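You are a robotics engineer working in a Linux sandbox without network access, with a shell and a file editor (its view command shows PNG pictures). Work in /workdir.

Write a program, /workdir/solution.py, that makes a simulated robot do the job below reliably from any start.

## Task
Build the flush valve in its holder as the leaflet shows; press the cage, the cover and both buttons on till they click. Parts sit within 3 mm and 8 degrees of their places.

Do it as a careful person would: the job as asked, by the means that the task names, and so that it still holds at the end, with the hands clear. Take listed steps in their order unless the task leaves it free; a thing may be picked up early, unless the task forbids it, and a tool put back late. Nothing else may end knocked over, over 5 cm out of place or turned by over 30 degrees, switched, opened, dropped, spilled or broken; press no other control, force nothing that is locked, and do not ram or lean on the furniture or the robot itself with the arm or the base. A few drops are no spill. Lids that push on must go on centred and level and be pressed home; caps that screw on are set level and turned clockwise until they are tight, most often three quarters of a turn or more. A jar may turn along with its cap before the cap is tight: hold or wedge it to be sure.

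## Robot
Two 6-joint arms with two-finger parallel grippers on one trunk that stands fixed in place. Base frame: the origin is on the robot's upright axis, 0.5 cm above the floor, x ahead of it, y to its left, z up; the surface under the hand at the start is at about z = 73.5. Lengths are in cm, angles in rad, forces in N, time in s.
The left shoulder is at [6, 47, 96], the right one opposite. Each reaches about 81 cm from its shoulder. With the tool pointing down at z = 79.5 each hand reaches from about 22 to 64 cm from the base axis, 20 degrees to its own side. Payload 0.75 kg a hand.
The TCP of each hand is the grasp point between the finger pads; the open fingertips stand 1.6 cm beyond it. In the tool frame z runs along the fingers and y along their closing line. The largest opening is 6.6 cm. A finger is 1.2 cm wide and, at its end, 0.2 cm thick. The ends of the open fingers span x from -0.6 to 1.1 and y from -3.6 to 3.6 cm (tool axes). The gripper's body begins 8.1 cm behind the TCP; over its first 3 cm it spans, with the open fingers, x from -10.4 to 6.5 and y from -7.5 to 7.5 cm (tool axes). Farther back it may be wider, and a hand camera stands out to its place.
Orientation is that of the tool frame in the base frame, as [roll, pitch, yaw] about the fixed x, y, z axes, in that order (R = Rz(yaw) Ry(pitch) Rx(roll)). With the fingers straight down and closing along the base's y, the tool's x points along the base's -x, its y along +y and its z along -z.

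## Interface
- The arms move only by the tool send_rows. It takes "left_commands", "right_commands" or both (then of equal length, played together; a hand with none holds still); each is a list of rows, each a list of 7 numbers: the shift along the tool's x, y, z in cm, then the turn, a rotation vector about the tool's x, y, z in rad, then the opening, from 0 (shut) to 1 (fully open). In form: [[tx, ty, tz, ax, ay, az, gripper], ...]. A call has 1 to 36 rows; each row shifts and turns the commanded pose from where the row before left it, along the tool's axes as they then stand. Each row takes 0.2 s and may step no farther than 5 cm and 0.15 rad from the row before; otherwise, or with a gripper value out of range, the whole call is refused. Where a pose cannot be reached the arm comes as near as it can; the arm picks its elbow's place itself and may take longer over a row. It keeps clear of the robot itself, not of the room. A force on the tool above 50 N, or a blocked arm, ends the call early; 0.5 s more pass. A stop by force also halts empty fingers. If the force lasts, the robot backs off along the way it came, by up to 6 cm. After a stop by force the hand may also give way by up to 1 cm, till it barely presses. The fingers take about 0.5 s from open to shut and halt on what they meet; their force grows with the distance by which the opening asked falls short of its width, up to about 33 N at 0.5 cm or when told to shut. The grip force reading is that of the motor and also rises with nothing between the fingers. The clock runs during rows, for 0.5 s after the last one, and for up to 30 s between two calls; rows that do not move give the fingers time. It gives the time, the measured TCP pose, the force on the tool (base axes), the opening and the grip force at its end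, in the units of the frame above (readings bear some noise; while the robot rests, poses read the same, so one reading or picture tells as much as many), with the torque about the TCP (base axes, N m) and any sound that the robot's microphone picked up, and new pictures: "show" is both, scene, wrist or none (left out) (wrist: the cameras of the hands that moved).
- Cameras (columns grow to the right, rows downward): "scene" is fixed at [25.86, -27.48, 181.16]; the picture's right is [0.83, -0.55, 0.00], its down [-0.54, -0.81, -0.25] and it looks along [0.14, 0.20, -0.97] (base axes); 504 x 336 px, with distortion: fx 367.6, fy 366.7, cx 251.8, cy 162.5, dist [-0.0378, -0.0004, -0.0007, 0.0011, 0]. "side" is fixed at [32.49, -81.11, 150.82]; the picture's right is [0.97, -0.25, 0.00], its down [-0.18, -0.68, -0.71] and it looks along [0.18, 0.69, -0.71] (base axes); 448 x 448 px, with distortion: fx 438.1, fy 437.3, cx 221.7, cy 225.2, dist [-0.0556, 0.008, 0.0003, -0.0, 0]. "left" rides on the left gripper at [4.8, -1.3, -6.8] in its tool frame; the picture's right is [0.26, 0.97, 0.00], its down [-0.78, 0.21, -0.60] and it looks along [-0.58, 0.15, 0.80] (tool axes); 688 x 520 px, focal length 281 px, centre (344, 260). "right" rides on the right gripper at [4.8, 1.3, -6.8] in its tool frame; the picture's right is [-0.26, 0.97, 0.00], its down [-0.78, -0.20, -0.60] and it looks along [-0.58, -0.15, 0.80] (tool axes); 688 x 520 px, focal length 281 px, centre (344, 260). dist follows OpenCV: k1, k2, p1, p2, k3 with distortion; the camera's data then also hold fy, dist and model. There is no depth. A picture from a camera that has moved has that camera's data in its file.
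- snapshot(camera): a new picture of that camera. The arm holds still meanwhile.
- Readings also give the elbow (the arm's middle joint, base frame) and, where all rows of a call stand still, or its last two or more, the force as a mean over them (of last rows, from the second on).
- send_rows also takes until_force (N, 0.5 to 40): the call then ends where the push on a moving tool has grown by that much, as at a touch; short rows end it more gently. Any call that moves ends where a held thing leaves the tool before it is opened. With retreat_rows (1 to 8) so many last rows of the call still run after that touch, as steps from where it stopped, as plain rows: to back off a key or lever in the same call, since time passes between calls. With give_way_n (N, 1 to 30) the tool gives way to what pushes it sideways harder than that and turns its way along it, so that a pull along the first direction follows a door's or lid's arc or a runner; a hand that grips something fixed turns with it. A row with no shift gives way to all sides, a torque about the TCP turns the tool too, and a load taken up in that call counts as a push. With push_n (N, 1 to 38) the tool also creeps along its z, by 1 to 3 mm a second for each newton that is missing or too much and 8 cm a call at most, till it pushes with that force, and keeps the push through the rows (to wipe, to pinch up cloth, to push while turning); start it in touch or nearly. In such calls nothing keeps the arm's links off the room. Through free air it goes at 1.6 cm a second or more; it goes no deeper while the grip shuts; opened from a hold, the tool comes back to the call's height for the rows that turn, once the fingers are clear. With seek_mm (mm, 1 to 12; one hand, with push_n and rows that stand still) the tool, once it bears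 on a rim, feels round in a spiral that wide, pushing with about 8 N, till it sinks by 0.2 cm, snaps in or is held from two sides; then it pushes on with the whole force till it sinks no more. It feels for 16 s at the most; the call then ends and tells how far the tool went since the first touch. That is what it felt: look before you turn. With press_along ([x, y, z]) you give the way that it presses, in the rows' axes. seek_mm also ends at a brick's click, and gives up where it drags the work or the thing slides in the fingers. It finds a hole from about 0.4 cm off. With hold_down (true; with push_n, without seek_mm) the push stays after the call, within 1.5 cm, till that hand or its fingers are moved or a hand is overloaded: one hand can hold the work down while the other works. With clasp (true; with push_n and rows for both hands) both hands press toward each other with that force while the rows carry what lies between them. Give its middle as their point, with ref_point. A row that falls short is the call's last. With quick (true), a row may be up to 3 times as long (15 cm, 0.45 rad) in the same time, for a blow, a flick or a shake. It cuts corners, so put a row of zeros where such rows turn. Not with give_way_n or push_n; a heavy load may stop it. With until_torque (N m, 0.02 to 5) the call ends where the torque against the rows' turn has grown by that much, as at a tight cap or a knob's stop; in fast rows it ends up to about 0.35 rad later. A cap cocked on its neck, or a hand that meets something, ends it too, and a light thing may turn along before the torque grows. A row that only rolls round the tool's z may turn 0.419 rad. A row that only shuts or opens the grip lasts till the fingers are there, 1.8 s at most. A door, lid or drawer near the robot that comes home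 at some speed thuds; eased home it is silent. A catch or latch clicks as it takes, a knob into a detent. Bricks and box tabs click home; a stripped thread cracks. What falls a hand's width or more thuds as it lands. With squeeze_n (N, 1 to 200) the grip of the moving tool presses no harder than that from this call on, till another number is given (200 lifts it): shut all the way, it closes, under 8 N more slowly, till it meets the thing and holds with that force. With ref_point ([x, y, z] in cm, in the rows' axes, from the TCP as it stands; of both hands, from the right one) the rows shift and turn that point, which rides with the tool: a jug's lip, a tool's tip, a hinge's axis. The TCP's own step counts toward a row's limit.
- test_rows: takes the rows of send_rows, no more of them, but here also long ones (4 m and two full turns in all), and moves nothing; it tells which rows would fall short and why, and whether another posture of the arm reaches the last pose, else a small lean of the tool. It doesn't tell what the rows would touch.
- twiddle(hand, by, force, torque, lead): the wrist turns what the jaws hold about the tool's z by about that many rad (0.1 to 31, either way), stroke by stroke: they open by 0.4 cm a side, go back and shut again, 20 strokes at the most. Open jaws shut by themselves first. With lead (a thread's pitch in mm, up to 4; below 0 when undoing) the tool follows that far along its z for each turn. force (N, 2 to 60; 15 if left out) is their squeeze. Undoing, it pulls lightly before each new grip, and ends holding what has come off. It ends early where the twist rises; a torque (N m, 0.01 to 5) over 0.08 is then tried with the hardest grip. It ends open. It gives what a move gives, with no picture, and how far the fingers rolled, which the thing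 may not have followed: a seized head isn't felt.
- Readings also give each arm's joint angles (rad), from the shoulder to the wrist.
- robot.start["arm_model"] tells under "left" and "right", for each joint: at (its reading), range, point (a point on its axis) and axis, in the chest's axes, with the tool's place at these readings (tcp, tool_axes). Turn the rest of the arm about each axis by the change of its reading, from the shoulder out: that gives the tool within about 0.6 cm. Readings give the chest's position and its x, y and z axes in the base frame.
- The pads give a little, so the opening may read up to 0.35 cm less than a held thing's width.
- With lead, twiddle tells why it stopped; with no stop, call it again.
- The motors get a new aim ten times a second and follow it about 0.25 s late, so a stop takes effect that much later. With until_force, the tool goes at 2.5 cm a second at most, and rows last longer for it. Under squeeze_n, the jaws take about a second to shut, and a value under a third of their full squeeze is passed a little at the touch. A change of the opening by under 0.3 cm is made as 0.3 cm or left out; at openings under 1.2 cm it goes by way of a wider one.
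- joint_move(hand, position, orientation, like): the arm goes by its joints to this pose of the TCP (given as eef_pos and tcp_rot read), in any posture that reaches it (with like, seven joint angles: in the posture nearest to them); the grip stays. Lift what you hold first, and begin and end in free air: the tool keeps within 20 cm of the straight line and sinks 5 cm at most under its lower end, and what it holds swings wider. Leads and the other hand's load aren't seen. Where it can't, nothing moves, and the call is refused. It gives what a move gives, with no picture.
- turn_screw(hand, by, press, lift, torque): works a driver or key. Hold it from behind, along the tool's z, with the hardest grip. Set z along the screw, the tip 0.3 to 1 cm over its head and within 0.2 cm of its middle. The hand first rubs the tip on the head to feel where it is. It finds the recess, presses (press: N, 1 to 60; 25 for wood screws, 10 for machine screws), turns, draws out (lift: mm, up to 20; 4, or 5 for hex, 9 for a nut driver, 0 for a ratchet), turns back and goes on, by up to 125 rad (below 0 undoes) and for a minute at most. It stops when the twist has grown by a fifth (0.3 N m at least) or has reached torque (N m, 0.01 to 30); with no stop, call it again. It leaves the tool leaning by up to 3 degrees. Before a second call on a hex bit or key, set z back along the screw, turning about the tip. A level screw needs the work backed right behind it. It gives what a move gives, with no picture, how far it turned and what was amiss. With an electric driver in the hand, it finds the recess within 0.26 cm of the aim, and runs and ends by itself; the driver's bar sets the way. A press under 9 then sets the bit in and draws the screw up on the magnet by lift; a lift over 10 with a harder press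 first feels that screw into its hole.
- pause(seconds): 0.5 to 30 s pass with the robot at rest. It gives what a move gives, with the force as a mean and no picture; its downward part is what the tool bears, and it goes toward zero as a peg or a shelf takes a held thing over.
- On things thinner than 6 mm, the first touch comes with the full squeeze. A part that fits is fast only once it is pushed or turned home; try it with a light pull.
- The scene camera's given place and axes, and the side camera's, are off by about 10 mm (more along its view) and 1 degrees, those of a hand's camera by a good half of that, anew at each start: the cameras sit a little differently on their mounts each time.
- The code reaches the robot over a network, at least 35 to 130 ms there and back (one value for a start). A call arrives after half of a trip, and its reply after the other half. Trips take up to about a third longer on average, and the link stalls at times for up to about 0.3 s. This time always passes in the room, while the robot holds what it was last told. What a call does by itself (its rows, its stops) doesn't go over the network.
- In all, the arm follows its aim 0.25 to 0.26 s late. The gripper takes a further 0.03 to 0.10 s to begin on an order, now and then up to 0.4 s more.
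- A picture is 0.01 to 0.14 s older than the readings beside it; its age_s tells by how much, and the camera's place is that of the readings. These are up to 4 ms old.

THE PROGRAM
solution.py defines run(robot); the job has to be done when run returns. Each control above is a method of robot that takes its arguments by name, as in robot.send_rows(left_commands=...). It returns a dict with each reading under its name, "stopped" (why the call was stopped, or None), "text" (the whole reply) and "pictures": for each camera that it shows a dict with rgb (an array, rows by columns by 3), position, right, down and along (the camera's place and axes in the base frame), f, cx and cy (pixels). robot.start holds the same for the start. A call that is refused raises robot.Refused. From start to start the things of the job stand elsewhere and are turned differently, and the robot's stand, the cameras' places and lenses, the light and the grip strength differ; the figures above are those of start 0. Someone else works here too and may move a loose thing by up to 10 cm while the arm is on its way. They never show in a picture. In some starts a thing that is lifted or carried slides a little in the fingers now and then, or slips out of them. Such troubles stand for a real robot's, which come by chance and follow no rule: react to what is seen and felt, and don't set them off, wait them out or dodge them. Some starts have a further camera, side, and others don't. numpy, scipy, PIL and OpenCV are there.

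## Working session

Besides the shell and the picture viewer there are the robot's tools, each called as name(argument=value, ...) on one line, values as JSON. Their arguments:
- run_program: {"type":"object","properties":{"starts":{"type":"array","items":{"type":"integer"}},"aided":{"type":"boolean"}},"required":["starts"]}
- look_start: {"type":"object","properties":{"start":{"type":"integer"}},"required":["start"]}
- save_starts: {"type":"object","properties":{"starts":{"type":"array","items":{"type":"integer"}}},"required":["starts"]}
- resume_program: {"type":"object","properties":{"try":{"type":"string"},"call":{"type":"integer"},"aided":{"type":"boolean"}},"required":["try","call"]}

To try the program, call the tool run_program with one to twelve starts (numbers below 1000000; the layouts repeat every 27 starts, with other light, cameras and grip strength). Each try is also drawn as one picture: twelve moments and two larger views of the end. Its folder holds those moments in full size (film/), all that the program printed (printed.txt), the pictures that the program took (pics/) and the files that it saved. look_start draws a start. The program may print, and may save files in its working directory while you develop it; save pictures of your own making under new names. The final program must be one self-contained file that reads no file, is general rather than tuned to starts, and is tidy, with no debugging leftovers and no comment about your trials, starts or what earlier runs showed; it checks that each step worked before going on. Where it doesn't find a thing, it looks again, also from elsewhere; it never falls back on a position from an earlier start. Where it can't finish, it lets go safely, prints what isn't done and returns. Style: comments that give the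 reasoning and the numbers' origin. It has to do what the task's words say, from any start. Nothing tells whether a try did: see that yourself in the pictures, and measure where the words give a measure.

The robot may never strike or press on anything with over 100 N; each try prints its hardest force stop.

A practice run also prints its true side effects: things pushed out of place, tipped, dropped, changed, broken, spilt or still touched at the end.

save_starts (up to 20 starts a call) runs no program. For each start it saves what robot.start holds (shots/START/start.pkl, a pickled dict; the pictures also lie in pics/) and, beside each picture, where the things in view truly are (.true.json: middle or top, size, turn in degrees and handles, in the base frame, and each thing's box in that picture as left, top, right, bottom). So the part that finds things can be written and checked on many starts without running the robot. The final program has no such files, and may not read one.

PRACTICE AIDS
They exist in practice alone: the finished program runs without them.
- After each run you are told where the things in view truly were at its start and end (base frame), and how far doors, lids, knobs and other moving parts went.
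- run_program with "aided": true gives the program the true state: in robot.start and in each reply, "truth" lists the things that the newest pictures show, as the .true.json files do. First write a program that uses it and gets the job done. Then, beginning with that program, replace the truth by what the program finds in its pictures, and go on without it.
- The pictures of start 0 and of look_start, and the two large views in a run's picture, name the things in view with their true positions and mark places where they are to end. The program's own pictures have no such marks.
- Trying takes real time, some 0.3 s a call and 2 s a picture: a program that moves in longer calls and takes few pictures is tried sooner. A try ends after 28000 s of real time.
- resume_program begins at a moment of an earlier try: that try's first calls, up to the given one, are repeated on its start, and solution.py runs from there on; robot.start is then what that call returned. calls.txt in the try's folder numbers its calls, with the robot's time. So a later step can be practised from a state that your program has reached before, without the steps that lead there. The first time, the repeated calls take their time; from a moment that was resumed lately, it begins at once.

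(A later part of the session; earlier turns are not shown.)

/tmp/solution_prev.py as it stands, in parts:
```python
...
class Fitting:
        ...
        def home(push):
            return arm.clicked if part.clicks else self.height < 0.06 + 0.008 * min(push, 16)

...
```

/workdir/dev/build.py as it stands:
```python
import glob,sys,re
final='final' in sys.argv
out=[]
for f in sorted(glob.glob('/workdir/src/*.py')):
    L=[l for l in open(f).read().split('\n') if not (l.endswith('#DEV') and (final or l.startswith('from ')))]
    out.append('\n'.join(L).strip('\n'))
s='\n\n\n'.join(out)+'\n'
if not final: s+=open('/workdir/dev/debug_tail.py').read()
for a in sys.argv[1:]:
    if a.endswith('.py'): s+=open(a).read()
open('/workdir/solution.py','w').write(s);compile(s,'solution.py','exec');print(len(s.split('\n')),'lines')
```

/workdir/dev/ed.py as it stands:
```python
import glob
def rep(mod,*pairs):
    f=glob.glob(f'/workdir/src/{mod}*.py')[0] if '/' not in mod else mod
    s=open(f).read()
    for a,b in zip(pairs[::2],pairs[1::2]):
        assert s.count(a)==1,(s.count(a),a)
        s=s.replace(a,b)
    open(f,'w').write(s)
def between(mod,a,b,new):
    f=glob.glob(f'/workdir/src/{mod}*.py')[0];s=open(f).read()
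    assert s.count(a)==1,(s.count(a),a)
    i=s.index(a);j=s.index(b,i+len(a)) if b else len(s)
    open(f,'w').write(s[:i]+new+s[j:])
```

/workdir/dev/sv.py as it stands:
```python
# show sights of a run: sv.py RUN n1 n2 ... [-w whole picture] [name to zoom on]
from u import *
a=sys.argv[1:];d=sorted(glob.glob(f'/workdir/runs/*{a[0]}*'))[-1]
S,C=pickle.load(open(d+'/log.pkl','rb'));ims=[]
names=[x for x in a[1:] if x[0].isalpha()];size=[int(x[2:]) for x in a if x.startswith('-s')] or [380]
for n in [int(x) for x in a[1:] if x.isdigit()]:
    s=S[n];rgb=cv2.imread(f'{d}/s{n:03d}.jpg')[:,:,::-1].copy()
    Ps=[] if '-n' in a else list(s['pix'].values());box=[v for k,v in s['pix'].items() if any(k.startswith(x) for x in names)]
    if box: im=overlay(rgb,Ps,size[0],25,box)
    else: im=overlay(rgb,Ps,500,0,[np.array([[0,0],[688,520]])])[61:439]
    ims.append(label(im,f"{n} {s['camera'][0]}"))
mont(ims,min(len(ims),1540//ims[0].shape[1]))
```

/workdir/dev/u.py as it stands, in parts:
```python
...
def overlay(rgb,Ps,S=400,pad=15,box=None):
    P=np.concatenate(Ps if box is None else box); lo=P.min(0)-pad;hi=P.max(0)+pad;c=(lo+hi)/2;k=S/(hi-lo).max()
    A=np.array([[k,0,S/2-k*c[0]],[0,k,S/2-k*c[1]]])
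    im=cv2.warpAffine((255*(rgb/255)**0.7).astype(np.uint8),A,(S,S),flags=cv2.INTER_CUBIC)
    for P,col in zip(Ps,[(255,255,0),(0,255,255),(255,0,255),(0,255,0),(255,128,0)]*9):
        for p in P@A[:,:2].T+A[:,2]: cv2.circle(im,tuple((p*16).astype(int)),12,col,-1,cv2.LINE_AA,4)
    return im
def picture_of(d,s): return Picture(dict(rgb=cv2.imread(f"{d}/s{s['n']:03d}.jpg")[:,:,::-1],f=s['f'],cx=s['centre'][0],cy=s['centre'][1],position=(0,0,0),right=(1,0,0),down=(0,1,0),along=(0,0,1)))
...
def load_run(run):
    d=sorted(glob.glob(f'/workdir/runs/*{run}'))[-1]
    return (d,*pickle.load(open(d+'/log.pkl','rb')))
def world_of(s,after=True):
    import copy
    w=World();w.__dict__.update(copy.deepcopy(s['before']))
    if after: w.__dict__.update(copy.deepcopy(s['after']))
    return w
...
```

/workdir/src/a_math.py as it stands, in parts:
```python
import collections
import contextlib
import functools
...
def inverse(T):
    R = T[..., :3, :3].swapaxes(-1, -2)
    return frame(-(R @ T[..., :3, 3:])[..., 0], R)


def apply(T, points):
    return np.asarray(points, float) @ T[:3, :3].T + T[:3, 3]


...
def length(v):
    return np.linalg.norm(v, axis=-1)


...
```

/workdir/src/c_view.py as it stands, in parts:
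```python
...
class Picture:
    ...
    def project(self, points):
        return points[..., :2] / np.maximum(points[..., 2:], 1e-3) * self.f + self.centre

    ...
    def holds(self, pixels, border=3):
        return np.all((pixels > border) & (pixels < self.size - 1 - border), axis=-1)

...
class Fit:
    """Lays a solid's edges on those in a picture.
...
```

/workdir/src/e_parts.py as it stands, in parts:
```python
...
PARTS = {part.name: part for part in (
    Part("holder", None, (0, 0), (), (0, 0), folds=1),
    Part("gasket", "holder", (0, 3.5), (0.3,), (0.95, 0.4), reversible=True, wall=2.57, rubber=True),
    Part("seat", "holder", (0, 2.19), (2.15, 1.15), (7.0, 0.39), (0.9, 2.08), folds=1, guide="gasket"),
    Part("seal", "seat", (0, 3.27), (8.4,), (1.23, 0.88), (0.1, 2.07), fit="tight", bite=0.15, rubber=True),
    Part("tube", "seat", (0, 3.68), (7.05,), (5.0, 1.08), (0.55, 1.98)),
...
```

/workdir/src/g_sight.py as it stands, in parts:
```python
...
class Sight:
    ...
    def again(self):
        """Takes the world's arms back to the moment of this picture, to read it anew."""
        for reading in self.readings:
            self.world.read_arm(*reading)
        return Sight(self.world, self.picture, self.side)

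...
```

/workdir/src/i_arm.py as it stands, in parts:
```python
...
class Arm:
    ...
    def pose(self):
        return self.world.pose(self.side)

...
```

View /tmp/a.png

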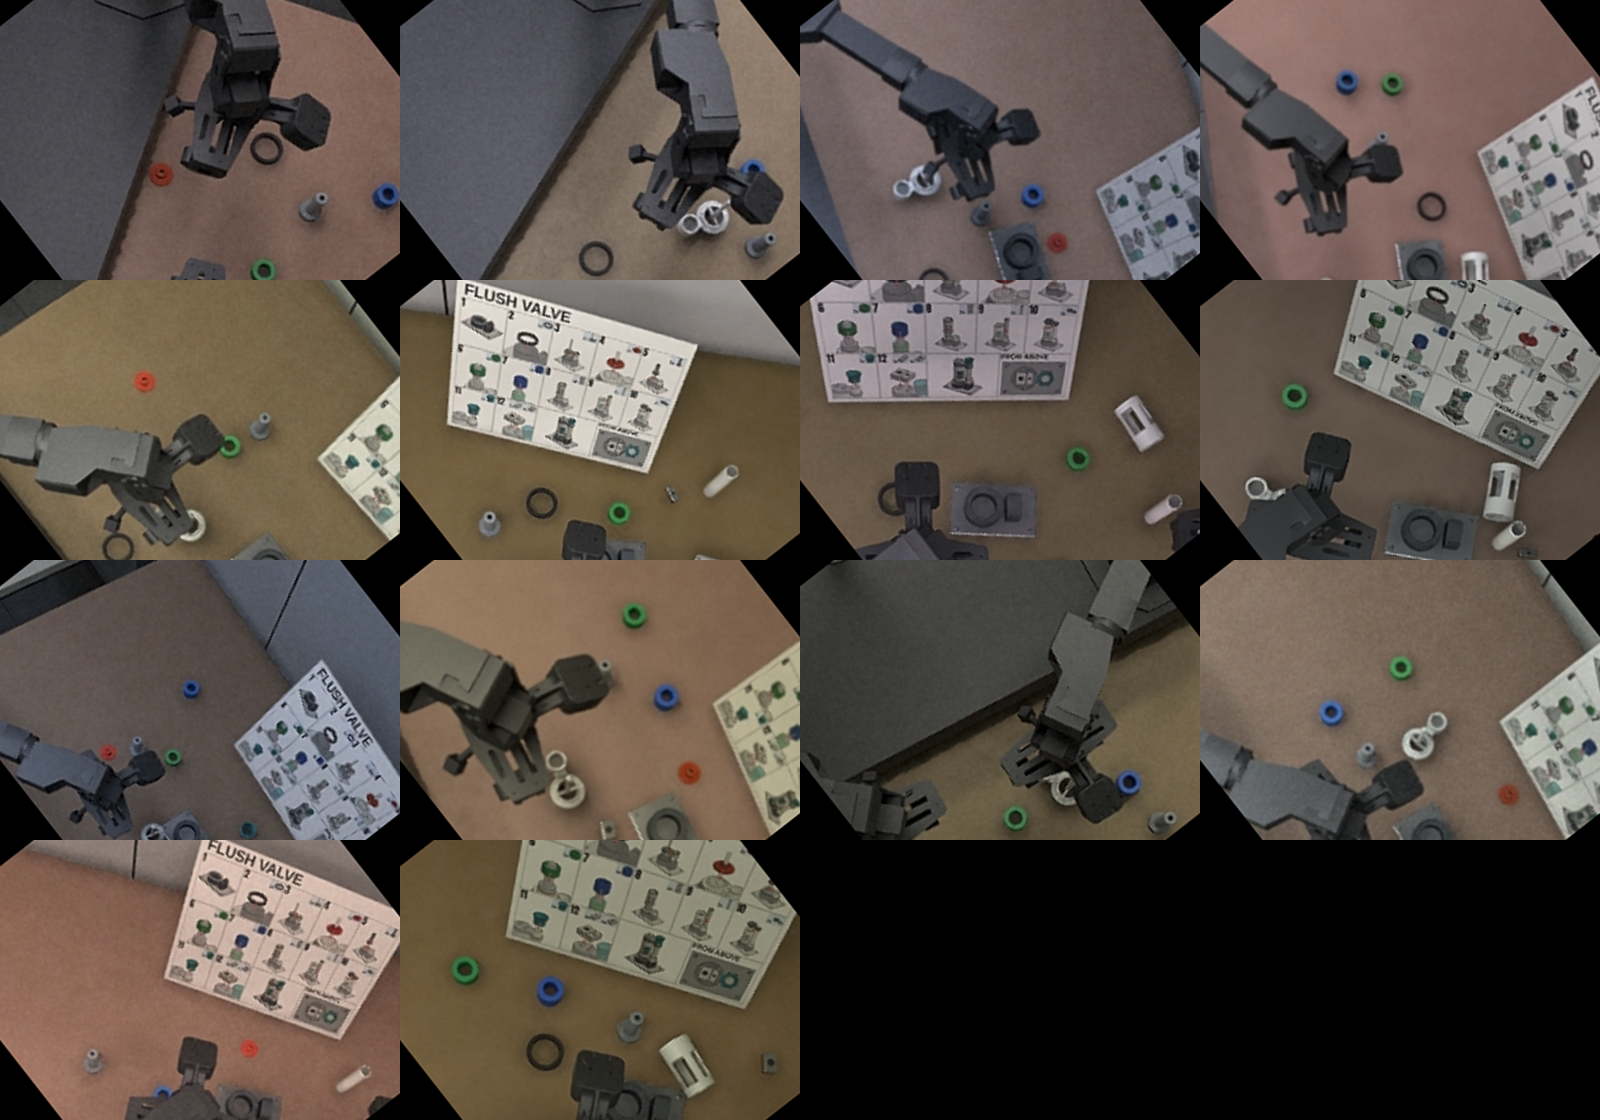

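```bash
cd /workdir && cat > /tmp/e.py <<'E'
from ed import *
rep('a', """import collections
""", '''"""Builds the flush valve in its holder, part by part in the leaflet's order.

The parts fit within about a millimetre, while an arm's readings are off by several. So all
is steered by the two hands' cameras:

1. Survey. The hands look over the table. Each part is recognised by laying a model of its
   shape on a picture's edges, and one Kalman filter learns from all views where the parts
   lie, how large the kit is, and by how much the arms and cameras are off.
2. Fetch. A planner picks the hand and grip that suit both where a part lies and where it
   goes. If no grip does, the part is set down on the way and taken differently.
3. Fit. The other hand's camera watches from the side while the part is lined up, led in and
   pressed home. The cage, the cover and the buttons are pressed until they click.
4. Check. Both cameras measure how the part sits before the next one is begun. After any
   setback the hands are emptied, and the part is looked for anew and tried again.
"""
import collections
''')
E
dev/py /tmp/e.py && python3 dev/build.py dev/x_drop.py
```

```text
2471 lines
```

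run_program(starts=[198,199,200,201,202,216,217,222], aided=true)

```text
start 198: the program ran to its end; ended at 1059 s after 701 calls; force stops 0; side effects: none; picture: runs/028_start198/film.png
truly, at the start (base frame, cm): tank gasket middle [33.7, 2.5, 73.5], turned -141.0 degrees; valve seat middle [39.9, 18.3, 78.7], turned 88.0 degrees; valve seal middle [61.4, 11.0, 73.6], turned -33.0 degrees; lift tube middle [54.1, 32.5, 76.6], turned -2.0 degrees; green float middle [64.7, 41.3, 74.0], turned -57.0 degrees; blue float middle [63.2, 25.0, 74.4], turned 10.0 degrees; overflow pipe middle [51.6, -22.9, 78.9], turned -92.0 degrees; overflow funnel middle [27.2, -12.1, 74.4], turned 110.0 degrees; valve cage middle [53.0, -14.3, 75.5], turned 36.0 degrees; top cover middle [45.0, -14.3, 74.1], turned -83.0 degrees; big button middle [43.6, 7.6, 73.7], turned -15.0 degrees; small button middle [62.5, -11.2, 73.7], turned -115.0 degrees
truly, at the end (base frame, cm): tank gasket middle [52.9, 3.5, 76.8], turned 147.0 degrees; valve seat middle [52.9, 1.5, 80.9], turned -89.0 degrees; valve seal middle [52.9, 3.5, 78.9], turned 118.0 degrees; lift tube middle [52.9, 3.4, 82.3], turned -163.0 degrees; green float middle [53.0, 3.4, 80.9], turned 134.0 degrees; blue float middle [52.9, 3.5, 83.2], turned -69.0 degrees; overflow pipe middle [52.9, -1.6, 83.7], turned -116.0 degrees; overflow funnel middle [52.9, -1.5, 89.8], turned 50.0 degrees; valve cage middle [52.9, 3.4, 82.2], turned -135.0 degrees; top cover middle [52.9, 1.4, 87.2], turned -89.0 degrees; big button middle [52.9, 4.4, 88.3], turned 91.0 degrees; small button middle [52.9, 2.2, 88.3], turned -89.0 degrees
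seal: dropped on purpose
seal: it has left the fingers
green float: dropped on purpose
big button: dropped on purpose
small button: dropped on purpose
The valve is built.
701 sim 1059.40 real 1629.19 pictures 238

start 199: the program ran to its end; ended at 1017 s after 674 calls; force stops 0; side effects: none; picture: runs/028_start199/film.png
truly, at the start (base frame, cm): tank gasket middle [53.1, 17.9, 74.8], turned -178.0 degrees; valve seat middle [34.2, 15.4, 80.3], turned -152.0 degrees; valve seal middle [63.0, 36.0, 74.9], turned -24.0 degrees; lift tube middle [49.6, 28.6, 78.1], turned 56.0 degrees; green float middle [36.1, 5.4, 75.3], turned 43.0 degrees; blue float middle [40.4, 26.9, 75.7], turned 168.0 degrees; overflow pipe middle [45.0, -24.7, 80.5], turned -119.0 degrees; overflow funnel middle [58.9, 0.7, 75.7], turned -168.0 degrees; valve cage middle [62.6, -12.7, 76.9], turned 158.0 degrees; top cover middle [53.3, -27.4, 75.4], turned -90.0 degrees; big button middle [47.8, -12.9, 75.0], turned -34.0 degrees; small button middle [53.9, -13.7, 75.0], turned -74.0 degrees
truly, at the end (base frame, cm): tank gasket middle [47.8, 1.7, 78.3], turned 116.0 degrees; valve seat middle [47.9, -0.3, 82.5], turned -87.0 degrees; valve seal middle [47.8, 1.7, 80.5], turned -26.0 degrees; lift tube middle [47.8, 1.7, 84.1], turned -59.0 degrees; green float middle [47.8, 1.6, 82.6], turned -3.0 degrees; blue float middle [47.8, 1.6, 85.0], turned 117.0 degrees; overflow pipe middle [48.1, -3.6, 85.5], turned -120.0 degrees; overflow funnel middle [48.1, -3.6, 92.0], turned 174.0 degrees; valve cage middle [47.8, 1.7, 84.0], turned -132.0 degrees; top cover middle [47.9, -0.5, 89.2], turned -87.0 degrees; big button middle [47.8, 2.6, 90.3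], turned -87.0 degrees; small button middle [47.9, 0.3, 90.3], turned 90.0 degrees
tube: dropped on purpose
green float: dropped on purpose
pipe: dropped on purpose
small button: dropped on purpose
The valve is built.
674 sim 1017.10 real 1592.10 pictures 238

start 200: the program ran to its end; ended at 405 s after 176 calls; force stops 0; side effects: none; picture: runs/028_start200/film.png
truly, at the start (base frame, cm): tank gasket middle [35.0, 3.4, 73.6], turned 116.0 degrees; valve seat middle [57.1, 27.5, 78.9], turned 19.0 degrees; valve seal middle [66.8, 10.7, 73.7], turned 119.0 degrees; lift tube middle [45.7, 29.1, 76.7], turned 147.0 degrees; green float middle [59.7, 41.5, 74.1], turned 62.0 degrees; blue float middle [43.8, 39.3, 74.5], turned 100.0 degrees; overflow pipe middle [57.7, -12.4, 79.1], turned -102.0 degrees; overflow funnel middle [53.6, -6.2, 74.5], turned 2.0 degrees; valve cage middle [44.4, -10.2, 75.7], turned 74.0 degrees; top cover middle [48.4, -20.4, 74.3], turned -6.0 degrees; big button middle [58.9, -17.5, 73.8], turned 74.0 degrees; small button middle [67.9, -34.8, 73.8], turned 62.0 degrees
truly, at the end (base frame, cm): tank gasket middle [48.9, 10.1, 77.0], turned 116.0 degrees; valve seat middle [32.6, -12.8, 75.6], turned 27.0 degrees; valve seal middle [66.8, 10.7, 73.7], turned 119.0 degrees; lift tube middle [45.7, 29.1, 76.7], turned 147.0 degrees; green float middle [59.7, 41.5, 74.1], turned 62.0 degrees; blue float middle [43.8, 39.3, 74.5], turned 100.0 degrees; overflow pipe middle [57.7, -12.4, 79.1], turned -102.0 degrees; overflow funnel middle [53.6, -6.2, 74.5], turned 2.0 degrees; valve cage middle [44.4, -10.2, 75.7], turned 74.0 degrees; top cover middle [48.4, -20.4, 74.3], turned -6.0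 degrees; big button middle [58.9, -17.5, 73.8], turned 74.0 degrees; small button middle [67.9, -34.8, 73.8], turned 62.0 degrees
seat: dropped on purpose
seat: it is nowhere to be seen
Not fitted: seat, seal, tube, green float, blue float, cage, pipe, cover, funnel, big button, small button
176 sim 404.90 real 428.88 pictures 96

start 201: the program ran to its end; ended at 1372 s after 879 calls; force stops 0; side effects: none; picture: runs/028_start201/film.png
truly, at the start (base frame, cm): tank gasket middle [34.8, 34.9, 73.7], turned -27.0 degrees; valve seat middle [44.6, 16.0, 78.8], turned 11.0 degrees; valve seal middle [64.7, 8.8, 73.8], turned -128.0 degrees; lift tube middle [51.5, 39.7, 76.7], turned -165.0 degrees; green float middle [43.6, -0.4, 74.2], turned 5.0 degrees; blue float middle [48.5, 24.6, 74.6], turned 101.0 degrees; overflow pipe middle [62.2, -13.9, 78.9], turned -104.0 degrees; overflow funnel middle [37.7, -15.0, 74.6], turned -109.0 degrees; valve cage middle [34.1, 6.4, 75.7], turned 59.0 degrees; top cover middle [51.2, -20.5, 74.3], turned -46.0 degrees; big button middle [54.3, -31.7, 73.9], turned -11.0 degrees; small button middle [60.2, -31.1, 73.9], turned 73.0 degrees
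truly, at the end (base frame, cm): tank gasket middle [50.9, 8.2, 76.9], turned 162.0 degrees; valve seat middle [51.1, 6.4, 80.8], turned -86.0 degrees; valve seal middle [50.9, 8.2, 78.9], turned -92.0 degrees; lift tube middle [50.9, 8.2, 82.2], turned 107.0 degrees; green float middle [50.9, 8.2, 80.8], turned 143.0 degrees; blue float middle [50.8, 8.2, 83.0], turned 44.0 degrees; overflow pipe middle [51.3, 3.4, 83.5], turned -94.0 degrees; overflow funnel middle [51.3, 3.4, 89.3], turned -122.0 degrees; valve cage middle [50.9, 8.2, 82.1], turned 49.0 degrees; top cover middle [51.1, 6.2, 86.8], turned -86.0 degrees; big button middle [50.9, 9.1, 87.9], turned 94.0 degrees; small button middle [51.0, 7.0, 87.9], turned -88.0 degrees
gasket: dropped on purpose
gasket: it isn't between the fingers
seal: dropped on purpose
seal: it has left the fingers
seal: the left arm fell short (stopped in row 7 (left hand): the held thing left the tool; the commanded pose is now the measured one)
seal: it has left the fingers
seal: it has left the fingers
green float: dropped on purpose
small button: dropped on purpose
The valve is built.
879 sim 1372.10 real 2310.96 pictures 282

start 202: the program ran to its end; ended at 513 s after 299 calls; force stops 0; side effects: valve half on the floor; picture: runs/028_start202/film.png
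truly, at the start (base frame, cm): tank gasket middle [54.4, 18.9, 73.8], turned 29.0 degrees; valve seat middle [39.9, 37.8, 79.0], turned 147.0 degrees; valve seal middle [35.5, 22.0, 73.9], turned -23.0 degrees; lift tube middle [60.3, 6.4, 76.9], turned -16.0 degrees; green float middle [64.6, 32.9, 74.3], turned 117.0 degrees; blue float middle [63.9, 19.7, 74.7], turned -8.0 degrees; overflow pipe middle [41.9, -17.0, 79.2], turned -124.0 degrees; overflow funnel middle [47.8, -28.3, 74.7], turned -160.0 degrees; valve cage middle [55.9, -3.2, 75.8], turned -25.0 degrees; top cover middle [32.0, 6.0, 74.5], turned -63.0 degrees; big button middle [59.6, -17.3, 74.0], turned 98.0 degrees; small button middle [29.3, -4.6, 74.0], turned -154.0 degrees
truly, at the end (base frame, cm): tank gasket middle [48.0, 5.3, 77.1], turned -172.0 degrees; valve seat middle [48.0, 3.4, 81.1], turned -92.0 degrees; valve seal middle [48.0, 5.3, 79.1], turned 9.0 degrees; lift tube middle [48.0, 5.3, 82.5], turned -35.0 degrees; green float middle [-218.0, 196.2, 1.4], turned 41.0 degrees; blue float middle [63.9, 19.7, 74.7], turned -8.0 degrees; overflow pipe middle [41.9, -17.0, 79.2], turned -124.0 degrees; overflow funnel middle [47.8, -28.3, 74.7], turned -160.0 degrees; valve cage middle [49.4, -11.0, 75.8], turned 139.0 degrees; top cover middle [32.0, 6.0, 74.5], turned -63.0 degrees; big button middle [59.6, -17.3, 74.0], turned 98.0 degrees; small button middle [29.3, -4.6, 74.0], turned -154.0 degrees
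gasket: dropped on purpose
green float: dropped on purpose
green float: it is nowhere to be seen
Not fitted: green float, blue float, cage, pipe, cover, funnel, big button, small button
299 sim 513.40 real 614.11 pictures 137

start 216: the program ran to its end; ended at 456 s after 261 calls; force stops 0; side effects: none; picture: runs/028_start216/film.png
truly, at the start (base frame, cm): tank gasket middle [37.9, 27.3, 74.0], turned -77.0 degrees; valve seat middle [33.5, -11.0, 79.5], turned -29.0 degrees; valve seal middle [21.2, 15.6, 74.1], turned -152.0 degrees; lift tube middle [48.9, 18.6, 77.3], turned -138.0 degrees; green float middle [43.7, 4.5, 74.5], turned -172.0 degrees; blue float middle [61.9, 26.2, 74.9], turned -7.0 degrees; overflow pipe middle [66.4, -23.4, 79.7], turned -99.0 degrees; overflow funnel middle [39.3, -47.0, 74.9], turned 74.0 degrees; valve cage middle [49.4, -49.3, 76.1], turned -70.0 degrees; top cover middle [45.5, -27.5, 74.7], turned -150.0 degrees; big button middle [46.3, -39.5, 74.2], turned -172.0 degrees; small button middle [40.7, -20.0, 74.2], turned 1.0 degrees
truly, at the end (base frame, cm): tank gasket middle [49.4, -7.6, 77.5], turned -5.0 degrees; valve seat middle [49.6, -9.7, 81.7], turned -85.0 degrees; valve seal middle [49.4, -7.7, 87.3], turned 115.0 degrees; lift tube middle [48.9, 18.6, 77.3], turned -138.0 degrees; green float middle [43.7, 4.5, 74.5], turned -172.0 degrees; blue float middle [61.9, 26.2, 74.9], turned -7.0 degrees; overflow pipe middle [66.4, -23.4, 79.7], turned -99.0 degrees; overflow funnel middle [39.3, -47.0, 74.9], turned 74.0 degrees; valve cage middle [49.4, -49.3, 76.1], turned -70.0 degrees; top cover middle [45.5, -27.5, 74.7], turned -150.0 degrees; big button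 middle [46.3, -39.5, 74.2], turned -172.0 degrees; small button middle [40.7, -20.0, 74.2], turned 1.0 degrees
seal: dropped on purpose
seal: the left arm fell short (stopped in row 7 (left hand): the held thing left the tool; the commanded pose is now the measured one)
seal: it has left the fingers
seal: it has left the fingers
seal: it has left the fingers
seal: it has left the fingers
seal: it has left the fingers
seal: it has left the fingers
seal: it has left the fingers
seal: it has left the fingers
Not fitted: seal, tube, green float, blue float, cage, pipe, cover, funnel, big button, small button
261 sim 456.20 real 524.27 pictures 105

start 217: the program ran to its end; ended at 955 s after 686 calls; force stops 0; side effects: none; picture: runs/028_start217/film.png
truly, at the start (base frame, cm): tank gasket middle [31.3, 3.4, 74.2], turned 46.0 degrees; valve seat middle [43.9, 18.5, 79.5], turned -127.0 degrees; valve seal middle [35.4, 40.4, 74.3], turned -32.0 degrees; lift tube middle [54.9, 20.1, 77.3], turned -83.0 degrees; green float middle [32.7, -7.8, 74.7], turned 17.0 degrees; blue float middle [47.7, 31.8, 75.1], turned -3.0 degrees; overflow pipe middle [44.4, -26.9, 79.7], turned -77.0 degrees; overflow funnel middle [48.5, -19.3, 75.1], turned 148.0 degrees; valve cage middle [56.7, -0.9, 76.3], turned 1.0 degrees; top cover middle [62.3, -13.5, 74.9], turned -71.0 degrees; big button middle [52.6, -40.2, 74.4], turned -23.0 degrees; small button middle [56.3, -28.0, 74.4], turned -168.0 degrees
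truly, at the end (base frame, cm): tank gasket middle [47.8, -0.3, 77.5], turned 2.0 degrees; valve seat middle [47.9, -2.2, 81.6], turned -88.0 degrees; valve seal middle [47.8, -0.2, 79.6], turned 156.0 degrees; lift tube middle [47.8, -0.3, 83.1], turned 142.0 degrees; green float middle [47.9, -0.3, 81.6], turned 97.0 degrees; blue float middle [47.9, -0.3, 84.0], turned -128.0 degrees; overflow pipe middle [48.0, -5.3, 84.5], turned -56.0 degrees; overflow funnel middle [48.1, -5.3, 90.6], turned 4.0 degrees; valve cage middle [47.8, -0.3, 83.0], turned 138.0 degrees; top cover middle [47.9, -2.3, 87.9], turned -86.0 degrees; big button middle [47.7, 0.6, 89.0], turned 94.0 degrees; small button middle [47.9, -1.5, 89.0], turned -87.0 degrees
tube: dropped on purpose
cage: dropped on purpose
funnel: dropped on purpose
small button: dropped on purpose
The valve is built.
686 sim 955.00 real 1708.16 pictures 240

start 222: the program ran to its end; ended at 1163 s after 680 calls; force stops 0; side effects: none; picture: runs/028_start222/film.png
truly, at the start (base frame, cm): tank gasket middle [52.1, 10.6, 74.3], turned -83.0 degrees; valve seat middle [42.9, 29.8, 79.5], turned -5.0 degrees; valve seal middle [59.5, 33.1, 74.4], turned 75.0 degrees; lift tube middle [41.7, 1.2, 77.4], turned 75.0 degrees; green float middle [58.2, -21.6, 74.8], turned -49.0 degrees; blue float middle [66.6, 30.4, 75.2], turned 135.0 degrees; overflow pipe middle [47.4, -34.5, 79.7], turned -87.0 degrees; overflow funnel middle [32.8, -22.4, 75.2], turned 50.0 degrees; valve cage middle [64.0, -33.1, 76.3], turned 144.0 degrees; top cover middle [27.2, -31.5, 75.0], turned 96.0 degrees; big button middle [45.4, -44.2, 74.5], turned -164.0 degrees; small button middle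 [38.9, -16.4, 74.5], turned -166.0 degrees
truly, at the end (base frame, cm): tank gasket middle [49.9, -4.2, 77.6], turned -46.0 degrees; valve seat middle [49.8, -6.1, 81.6], turned -95.0 degrees; valve seal middle [49.9, -4.2, 79.8], turned 103.0 degrees; lift tube middle [49.9, -4.2, 83.1], turned 94.0 degrees; green float middle [49.9, -4.2, 81.7], turned 56.0 degrees; blue float middle [49.9, -4.2, 84.0], turned -43.0 degrees; overflow pipe middle [6.9, 19.3, 5.8], turned 129.0 degrees; overflow funnel middle [32.8, -22.4, 75.2], turned 50.0 degrees; valve cage middle [49.9, -4.3, 82.9], turned 129.0 degrees; top cover middle [27.2, -31.5, 75.0], turned 96.0 degrees; big button middle [45.4, -44.2, 74.5], turned -164.0 degrees; small button middle [38.9, -16.4, 74.5], turned -166.0 degrees
gasket: dropped on purpose
seal: it has turned too far in the fingers
blue float: dropped on purpose
blue float: it isn't between the fingers
cage: dropped on purpose
cage: it isn't between the fingers
pipe: dropped on purpose
pipe: it is on the valve
pipe: the fingers missed it
pipe: it is on the valve
pipe: the fingers missed it
pipe: it is nowhere to be seen
Not fitted: pipe, cover, funnel, big button, small button
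680 sim 1163.00 real 1414.61 pictures 259
```

```bash
cd /workdir && grep -n "== \|SETBACK\|DROP\|plan " runs/028_start216/log.txt | cut -c1-110 | head -40; W=140 dev/lg 028_start216 95 175 '#|settle|aim'
```

```text
41:16 == gasket
42:16 plan gasket left tilt 40 stops 0 costs 0.20 1.52
71:48 == seat
72:48 plan seat right tilt 15 stops 0 costs 0.00 0.00
109:90 == seal
110:90 plan seal left tilt 45 stops 0 costs 2.05 4.74
119:99 DROP seal 101.73 [41.8 25.4 8.1]
120:102 SETBACK seal dropped on purpose
124:109 plan seal left askew 110.00 tilt 140.00 34.58 3.78
131:117 SETBACK seal the left arm fell short (stopped in row 7 (left hand): the held thing left the tool; the 
135:121 plan seal left askew 290.00 tilt 140.00 34.58 3.80
142:130 SETBACK seal it has left the fingers
145:134 plan seal left askew 280.00 tilt 140.00 34.58 3.81
151:143 SETBACK seal it has left the fingers
154:147 plan seal left askew 280.00 tilt 140.00 34.58 3.82
160:155 SETBACK seal it has left the fingers
163:159 plan seal left askew 280.00 tilt 140.00 34.57 3.83
169:167 SETBACK seal it has left the fingers
172:171 plan seal left askew 290.00 tilt 140.00 34.58 3.84
178:178 SETBACK seal it has left the fingers
181:182 plan seal left askew 290.00 tilt 140.00 34.58 3.85
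187:189 SETBACK seal it has left the fingers
190:193 plan seal left askew 290.00 tilt 140.00 34.57 3.85
196:201 SETBACK seal it has left the fingers
199:205 plan seal left askew 290.00 tilt 140.00 34.57 3.86
205:213 SETBACK seal it has left the fingers
208:217 plan seal left tilt 45 stops 0 costs 1.73 4.83
96 gap 1.68 expected 1.80 8.10
98 refit in hand 0.56 1.62
98 in hand change [-0.2 0.2 -4.6 0.5 0.8 0. ] 1.35
99 DROP seal 101.73 [41.8 25.4 8.1]
102 SETBACK seal dropped on purpose
109 found [('seal', 1.13)] missing set() 0.19
109 plan seal left askew 110.00 tilt 140.00 34.58 3.78
116 gap 4.16 expected 4.23 9.10
117 !! {'stopped': 'stopped in row 7 (left hand): the held thing left the tool; the commanded pose is now the measured one', 'stopped in row
117 SETBACK seal the left arm fell short (stopped in row 7 (left hand): the held thing left the tool; the commanded pose is now the measured
121 found [('seal', 1.19)] missing set() 0.23
121 plan seal left askew 290.00 tilt 140.00 34.58 3.80
129 gap 4.12 expected 4.23 8.10
130 SETBACK seal it has left the fingers
134 found [('seal', 1.18)] missing set() 0.25
134 plan seal left askew 280.00 tilt 140.00 34.58 3.81
142 gap 4.09 expected 4.23 10.60
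143 SETBACK seal it has left the fingers
147 found [('seal', 1.17)] missing set() 0.30
147 plan seal left askew 280.00 tilt 140.00 34.58 3.82
154 gap 4.16 expected 4.23 8.30
155 SETBACK seal it has left the fingers
159 found [('seal', 1.19)] missing set() 0.25
159 plan seal left askew 280.00 tilt 140.00 34.57 3.83
166 gap 4.09 expected 4.23 9.40
167 SETBACK seal it has left the fingers
171 found [('seal', 1.17)] missing set() 0.23
171 plan seal left askew 290.00 tilt 140.00 34.58 3.84
```

```bash
cd /workdir && W=140 dev/lg 028_start216 121 134; W=140 dev/lg 028_start216 205 262 'settle|aim|#'; for r in 198 201; do echo "--- $r"; grep "SETBACK\|DROP\|plan seal\|gap " runs/028_start$r/log.txt | sed -n '/DROP seal/,/DROP green/p' | cut -c1-100 | head -24; done; cat dev/u.py | head -40
```

```text
121 #67 l 12 seal:0.15/1.6
121 found [('seal', 1.19)] missing set() 0.23
121 plan seal left askew 290.00 tilt 140.00 34.58 3.80
123 aim [0.1 0.1 0.3 0.4 -0.2 -0.4]
124 #68 l 3
126 settle 1 [1. 0.1 -0.2] [-0.2 0.2 0.3] drift [0. 0.1 -0.2 -0.1 0.1 0.4]
128 #69 l 1
128 settle 0 [-0.8 0.2 -0.1] [0.3 -0.1 -0.1] drift [0.1 0.1 -0.2 -0.2 0.1 0.5]
129 gap 4.12 expected 4.23 8.10
130 SETBACK seal it has left the fingers
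134 #70 l 12 seal:0.10/1.0
134 found [('seal', 1.18)] missing set() 0.25
134 plan seal left askew 280.00 tilt 140.00 34.58 3.81
205 found [('seal', 1.18)] missing set() 0.29
205 plan seal left askew 290.00 tilt 140.00 34.57 3.86
212 gap 4.09 expected 4.23 9.00
213 SETBACK seal it has left the fingers
217 found [('seal', 1.2)] missing set() 0.24
217 plan seal left tilt 45 stops 0 costs 1.73 4.83
225 gap 1.78 expected 1.80 9.90
231 error [ 5.4 0.8 116.7 0.5 -0.9 0. ] [ 5.4 0.8 116.5 0.2 -1.1 0. ]
232 sink 0 [-1.3 0.2 105.9 -0. 0.4 0. ] [3.3, -3.8, 1.3] 1.78
233 sink 0 [-1.2 0.3 97.9 0.1 0. -0. ] [0.6, -1.7, 1.8] 1.78
234 sink 0 [0.6 1.2 97.2 0.3 -0.2 0. ] [-4.1, 7.0, -0.6] 1.78
235 sink 4 [-3. -0.7 85.7 -0.1 0.7 0. ] [1.6, -4.4, 7.0] 1.78
236 in hand change [0.5 0.5 0.2 2.2 -2.6 -0. ] 1.78
237 error [-3. -0.7 85.7 -0.1 0.7 0. ] [-3. -0.3 86. 2.5 -2.1 0. ]
240 sink 0 [1.6 0.6 83.4 0.3 -0.5 0. ] [-1.8, 5.1, 4.3] 1.75
241 sink 1 [0.7 -0.4 81.2 3.1 -3.2 0.1] [5.0, -7.9, 1.4] 1.75
242 sink 2 [0.3 -0.5 80.8 2.9 -3.5 0.1] [0.8, -1.5, 4.0] 1.75
243 sink 4 [0.9 0.1 80. 2.6 -3.3 0.1] [-4.3, 5.4, 5.1] 1.75
245 refit in hand 0.81 0.92
245 in hand change [1. 0.8 0.4 6.3 -8.1 0. ] 1.75
246 error [1. 0.6 80. 2.6 -3. 0.1] [ 1.1 1.5 81. 9.2 -10.9 0.9]
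247 sink 0 [ 2.8 1.9 81.8 9.5 -11.3 0.9] [-3.9, 5.7, 1.2] 1.75
248 sink 5 [ 1.7 1.4 80. 9.5 -11.3 0.9] [2.4, -4.5, 6.5] 1.75
249 sink 4 [ 1.7 1.4 79. 10.2 -11.1 1. ] [-0.5, 1.6, 9.5] 1.75
250 sink 9 [ 1.2 1. 78.4 9.6 -11. 0.9] [-5.6, 5.2, 11.0] 1.75
251 sink 12 [ 1.3 0.9 78.3 9.4 -11. 0.9] [-3.6, 4.3, 15.8] 1.75
252 sink 14 [ 1.3 1. 78.2 9.5 -11.3 0.9] [-2.0, -1.1, 17.1] 1.75
254 in hand change [-0.2 -0.3 -0.2 -1.6 0.2 0. ] 1.75
255 error [ 2.2 1.3 77.9 10. -11.3 1. ] [ 1.8 1.1 77.7 8.6 -10.9 0.8]
259 choose [8.8 4.5 5.2 3.6 2.8 2.8 2.3 2.1 1.9 2.1 2.2 2.2 1.9 2.2 2.2 2.7 2.3 7.7 7.9 8.1 8.2 8.1 8.2 8. ]
259 placed [8.8 8.4] [ 0.6 0.9 77.7 8.3 -11. 0.8]
261 sim 456.20 real 524.27 pictures 105
--- 198
115 DROP seal 100.34 [38. 11.4 10.4]
118 SETBACK seal dropped on purpose
134 plan seal left askew 90.00 tilt 140.00 34.60 3.81
140 gap 3.97 expected 4.07 9.10
141 SETBACK seal it has left the fingers
145 plan seal left tilt 45 stops 0 costs 1.81 4.73
153 gap 1.71 expected 1.73 9.30
204 gap 2.01 expected 2.13 30.90
242 gap 3.94 expected 4.09 31.40
245 DROP green float 102.82 [44. 19.1 11.2]
--- 201
136 DROP seal 94.54 [40.4 19.6 10.3]
139 SETBACK seal dropped on purpose
143 plan seal left askew 100.00 tilt 140.00 34.66 3.52
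150 gap 3.79 expected 3.89 10.30
151 SETBACK seal it has left the fingers
155 plan seal left askew 100.00 tilt 140.00 34.66 3.53
162 gap 3.86 expected 3.89 7.70
163 SETBACK seal the left arm fell short (stopped in row 7 (left hand): the held thing left the tool
167 plan seal left askew 100.00 tilt 140.00 34.65 3.51
175 gap 3.84 expected 3.89 9.60
176 SETBACK seal it has left the fingers
180 plan seal left askew 100.00 tilt 140.00 34.70 3.53
187 gap 3.85 expected 3.89 9.20
188 SETBACK seal it has left the fingers
192 plan seal left tilt 45 stops 0 costs 2.09 4.72
198 gap 1.62 expected 1.65 8.80
241 plan seal left tilt 80 stops 0 costs 1.96 3.66
249 gap 1.48 expected 1.65 7.70
300 gap 1.89 expected 2.03 33.00
337 gap 3.72 expected 3.91 33.10
340 DROP green float 72.77 [42.5 26.8 10. ]
import sys; sys.path[:0]=['/workdir/dev','/workdir/src']
import json,os,time,glob,pickle
from mont import *
from h_plan import *
np.set_printoptions(precision=2,suppress=True,linewidth=170)
NAMES={'tank gasket':'gasket','valve seat':'seat','valve seal':'seal','lift tube':'tube','green float':'green float','blue float':'blue float','overflow pipe':'pipe','overflow funnel':'funnel','valve cage':'cage','top cover':'cover','big button':'big button','small button':'small button'}
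def tool(r,h): return frame(r[h+'_eef_pos'],Rotation.from_euler('xyz',r[h+'_tcp_rot']).as_matrix())
def feed(w,r):
    for h in SHOULDER: w.read_arm(h,joints_for(inverse(SHOULDER[h])@tool(r,h)),r[h+'_finger_gap'])
def fresh(r):
    w=World();feed(w,r)
    for h in SHOULDER: w.put(h+' camera',inverse(tool(r,h))@Picture(r['pictures'][h]).given,spread((.35,.35,.7),.4*DEG),h)
    return w
def truths(s):
    tr={}
    for f in glob.glob(f'/workdir/shots/{s}/pics/*.true.json'):
        j=json.load(open(f))
        for t in (j if isinstance(j,list) else j['things']): tr[NAMES.get(t['name'],t['name'])]=t
    return tr
def overlay(rgb,Ps,S=400,pad=15,box=None):
    P=np.concatenate(Ps if box is None else box); lo=P.min(0)-pad;hi=P.max(0)+pad;c=(lo+hi)/2;k=S/(hi-lo).max()
    A=np.array([[k,0,S/2-k*c[0]],[0,k,S/2-k*c[1]]])
    im=cv2.warpAffine((255*(rgb/255)**0.7).astype(np.uint8),A,(S,S),flags=cv2.INTER_CUBIC)
    for P,col in zip(Ps,[(255,255,0),(0,255,255),(255,0,255),(0,255,0),(255,128,0)]*9):
        for p in P@A[:,:2].T+A[:,2]: cv2.circle(im,tuple((p*16).astype(int)),12,col,-1,cv2.LINE_AA,4)
    return im
def picture_of(d,s): return Picture(dict(rgb=cv2.imread(f"{d}/s{s['n']:03d}.jpg")[:,:,::-1],f=s['f'],cx=s['centre'][0],cy=s['centre'][1],position=(0,0,0),right=(1,0,0),down=(0,1,0),along=(0,0,1)))
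def true_world(w,tr):
    tr={NAMES.get(k,k):t for k,t in tr.items()}
    k=(tr['pipe']['size'][2]+tr['seat']['size'][2]+tr['cage']['size'][2])/(12.08+11.67+9.06)
    z=np.mean([t['centre'][2]-t['size'][2]/2 for n,t in tr.items() if n in PARTS and n!='cage'])
    w.put('scale',np.array([k]),np.eye(1)*.002**2);w.put('robot',frame(-z*UP),spread((0,0,.02),0))
    for n,t in tr.items():
        if n in PARTS and n!='cage':
            T=PARTS[n].resting(rot_z(t['yaw']*DEG),np.array(t['centre']),k);w.put(n,T,w.footing(PARTS[n],T,.03,.3*DEG));w.missing.discard(n)

def load_run(run):
    d=sorted(glob.glob(f'/workdir/runs/*{run}'))[-1]
    return (d,*pickle.load(open(d+'/log.pkl','rb')))
def world_of(s,after=True):
```

```bash
cd /workdir && cat > /tmp/t.py <<'E'
from u import *
d,S,C=load_run('028_start216')
for n,k,kw,r in C:
    if n in (128,129,130,131,132,142,143,154,155,166,167): 
        t={x['name']:x for x in r.get('truth',[])}.get('valve seal')
        print(n,k,r['time_s'],r.get('left_eef_pos'),r.get('left_tcp_rot'),r.get('left_finger_gap'),r.get('left_gripper_force'),r.get('left_force'),r.get('stopped'),t and (t['centre'],t['size']))
for s in S[66:76]: print(s['n'],s['call'],s['truth'].get('valve seal',{}).get('centre'),s['truth'].get('valve seal',{}).get('size'))
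E
dev/py /tmp/t.py; python3 dev/sv.py 028_start216 68 69 70 72 seal -s380
```

```text
Traceback (most recent call last):
  File "/tmp/t.py", line 6, in <module>
    print(n,k,r['time_s'],r.get('left_eef_pos'),r.get('left_tcp_rot'),r.get('left_finger_gap'),r.get('left_gripper_force'),r.get('left_force'),r.get('stopped'),t and (t['centre'],t['size']))
              ~^^^^^^^^^^
KeyError: 'time_s'
```

View /tmp/a.png

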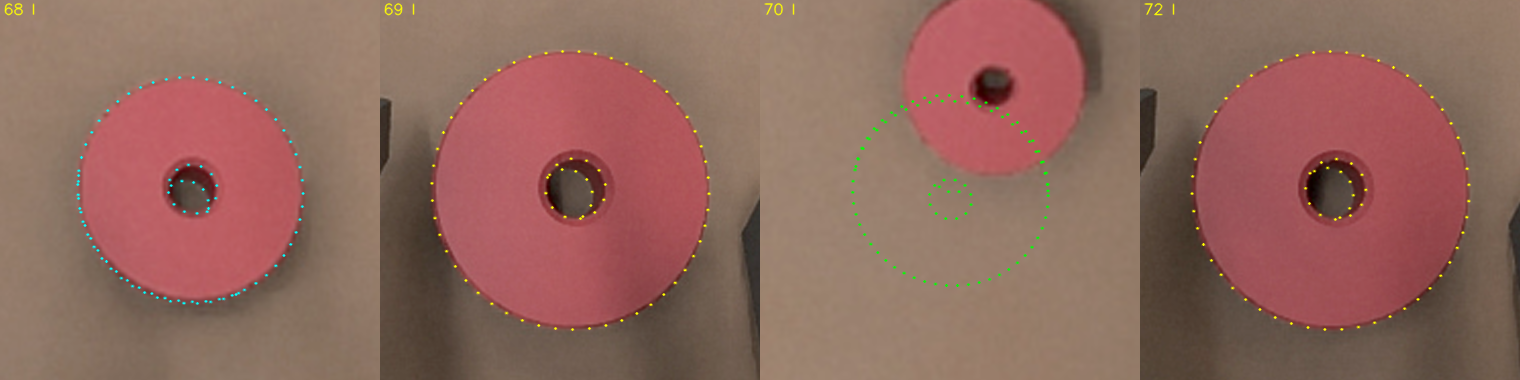

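```bash
cd /workdir && sed -i "s/r\['time_s'\]/r.get('time_s')/; s/if n in (128,129,130,131,132,142,143,154,155,166,167)/if n in (127,129,130,142,143,154,155,166,167,212,213)/" /tmp/t.py && dev/py /tmp/t.py; grep -A7 -E "plan seal .*(askew|tilt (9[5-9]|1[0-9][0-9]|-1[0-9][0-9]))" runs/0{1,2}[0-7]_*/log.txt | grep -E "plan|gap|SETBACK" | cut -c6-130 | head -40
```

```text
127 send_rows 234.1 [46.36, 36.47, 76.15] [-3.087, -0.759, 1.147] 5.97 0.1 [-2.4, -0.1, 1.2] None ([45.6, 37.3, 74.2], [4.1, 4.1, 1.3])
129 send_rows 236.4 [46.44, 36.47, 76.13] [-3.088, -0.757, 1.148] 4.12 8.1 [-0.4, -1.6, 2.5] None ([45.8, 37.3, 74.2], [4.1, 4.1, 1.3])
130 send_rows 238.5 [46.19, 36.57, 79.55] [-3.079, -0.756, 1.145] 3.1 6.1 [2.6, -2.2, -3.3] None ([45.5, 37.3, 77.0], [4.1, 4.1, 1.3])
142 send_rows 257.9 [47.2, 37.65, 76.16] [-3.106, -0.761, 1.397] 4.09 10.6 [-0.4, 0.5, 2.8] None ([46.4, 38.5, 74.2], [4.1, 4.1, 1.3])
143 send_rows 259.9 [46.96, 37.67, 79.42] [-3.096, -0.764, 1.394] 2.67 2.0 [3.7, -2.1, -2.6] None ([46.2, 38.5, 76.8], [4.1, 4.1, 1.3])
154 send_rows 278.2 [47.14, 37.62, 76.2] [-3.096, -0.763, 1.379] 4.16 8.3 [0.2, -0.7, 2.0] None ([46.3, 38.3, 74.2], [4.1, 4.1, 1.3])
155 send_rows 280.5 [46.8, 37.89, 79.57] [-3.068, -0.77, 1.367] 2.31 2.6 [2.5, -1.5, -1.7] None ([46.1, 38.7, 76.7], [4.1, 4.1, 1.3])
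166 send_rows 299.4 [46.75, 38.29, 75.99] [-3.093, -0.764, 1.356] 4.09 9.4 [-0.7, 0.6, 2.6] None ([45.9, 39.0, 74.2], [4.1, 4.1, 1.3])
167 send_rows 301.4 [46.49, 38.34, 79.36] [-3.079, -0.763, 1.351] 2.74 2.2 [4.7, -3.5, -2.6] None ([45.7, 39.0, 76.8], [4.1, 4.1, 1.3])
212 send_rows 380.2 [46.88, 37.24, 76.12] [-3.082, -0.759, 1.171] 4.09 9.0 [1.2, -0.4, 1.5] None ([46.2, 38.0, 74.2], [4.1, 4.1, 1.3])
213 send_rows 382.2 [46.65, 37.24, 79.59] [-3.068, -0.759, 1.166] 2.67 2.7 [2.7, -2.6, -2.4] None ([46.0, 38.0, 77.0], [4.1, 4.1, 1.3])
66 115 [45.1, 36.7, 74.2] [4.1, 4.1, 1.3]
67 121 [45.6, 37.3, 74.2] [4.1, 4.1, 1.3]
68 124 [45.6, 37.3, 74.2] [4.1, 4.1, 1.3]
69 128 [45.6, 37.3, 74.2] [4.1, 4.1, 1.3]
70 134 [46.1, 38.5, 74.2] [4.1, 4.1, 1.3]
71 136 [46.1, 38.5, 74.2] [4.1, 4.1, 1.3]
72 139 [46.1, 38.5, 74.2] [4.1, 4.1, 1.3]
73 147 [46.2, 38.3, 74.2] [4.1, 4.1, 1.3]
74 149 [46.2, 38.3, 74.2] [4.1, 4.1, 1.3]
75 153 [46.2, 38.3, 74.2] [4.1, 4.1, 1.3]
017_start56/log.txt:234 plan seal left askew 0.00 tilt -180.00 inf 2.38
017_start56/log.txt-240 SETBACK seal no grip reaches it
017_start56/log.txt:252 plan seal left askew 0.00 tilt -180.00 inf 2.38
017_start56/log.txt-258 SETBACK seal no grip reaches it
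017_start56/log.txt:270 plan seal left askew 0.00 tilt -180.00 inf 2.38
017_start56/log.txt-276 SETBACK seal no grip reaches it
025_start162/log.txt:97 plan seal left askew 200.00 tilt 140.00 34.65 3.56
025_start162/log.txt-108 gap 4.05 expected 4.23 8.50
025_start162/log.txt-109 SETBACK seal it has left the fingers
026_start162/log.txt:101 plan seal left askew 200.00 tilt 140.00 34.62 3.55
026_start162/log.txt-108 SETBACK seal it isn't between the fingers
026_start162/log.txt-110 plan seal left tilt 45 stops 0 costs 2.05 4.72
```

```bash
cd /workdir && n=$(grep DROP runs/028_start200/log.txt | cut -d' ' -f1); W=150 dev/lg 028_start200 $n $((n+22)) 'aim'; grep -c . runs/028_start200/log.txt; grep "within\|confirm" runs/028_start200/log.txt | tail -8
```

```text
56 DROP seat 94.39 [36.8 -3.6 14.3]
59 SETBACK seat dropped on purpose
64 #46 r 10 seat:0.20/1.4
67 #47 l 9 seat:0.24/2.4
69 #48 l 2
71 #49 r 1
73 #50 l 10 seat:0.25/1.7
76 #51 r 10 seat:0.27/2.4
78 #52 l 2
133
```

```bash
cd /workdir && sed -n 40,80p dev/u.py; cat > /tmp/t.py <<'E'
from u import *
d,S,C=load_run('028_start200')
ims=[]
for s in S[46:]:
    w=world_of(s);t=s['truth']['valve seat']
    p=apply(w.pose('robot'),t['centre']);Cm=w.pose(s['camera']);pc=apply(inverse(Cm),p);pic=picture_of(d,s);px=pic.project(pc)
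    if pic.holds(px,20) and pc[2]>0:
        print(s['n'],s['camera'][0],px,length(pc).round(),end=' | ')
        r=9*pic.f/pc[2]
        im=overlay(pic.rgb,[px[None]],S=260,pad=r);cv2.putText(im,str(s['n']),(3,14),0,.5,(255,255,0));ims.append(im)
print(t)
ims=ims[:18];ims+=[ims[0]*0]*(-len(ims)%6)
cv2.imwrite('/tmp/a.png',np.vstack([np.hstack(ims[i:i+6]) for i in range(0,len(ims),6)])[:,:,::-1])
for R in PARTS['seat'].rests: print(R[2])
E
dev/py /tmp/t.py
```

```text
def world_of(s,after=True):
    import copy
    w=World();w.__dict__.update(copy.deepcopy(s['before']))
    if after: w.__dict__.update(copy.deepcopy(s['after']))
    return w
def planner_of(S,n=-1):
    w0=world_of(S[29]);pl=Planner(world_of(S[n]));pl.table=[w0.pose(k)[:2,3] for k in w0.things+list(SHOULDER)]
    return pl
47 l [229.12 111.5 ] 26.0 | 50 l [317.52 264.06] 43.0 | 51 r [261.39  87.52] 36.0 | 53 r [661.79 129.7 ] 48.0 | 54 l [150.64 236.57] 68.0 | 55 r [538.24 128.16] 49.0 | 57 r [444.51 147.47] 38.0 | 62 l [180.85 116.9 ] 46.0 | 64 r [326.87 184.34] 27.0 | 65 l [325.28 186.34] 28.0 | 68 l [224.41 112.24] 26.0 | 71 l [315.26 263.42] 42.0 | 72 r [260.89  87.93] 36.0 | 74 r [658.8  132.17] 48.0 | 75 l [151.73 238.08] 68.0 | 76 r [537.72 129.14] 49.0 | 78 r [445.51 147.25] 38.0 | 83 l [180.17 116.13] 46.0 | 85 r [327.79 186.14] 27.0 | 86 l [327.27 186.08] 28.0 | 90 r [621.41 133.44] 37.0 | 94 l [234.27 223.54] 44.0 | {'name': 'valve seat', 'centre': [32.6, -12.8, 75.6], 'size': [9.5, 5.7, 11.4], 'yaw': 27.0, 'tilt': 90, 'foot_top_z': [71.6, 79.5]}
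[0. 0. 1.]
[-0.13  0.95 -0.28]
[-0.13 -0.95 -0.28]
[-0.24  0.9   0.38]
[-0.24 -0.9   0.38]
[-0.43  0.    0.9 ]
[-0.41  0.36  0.84]
[-0.41 -0.36  0.84]
[ 0.89  0.36 -0.28]
[ 0.89 -0.36 -0.28]
[0.93 0.   0.38]
```

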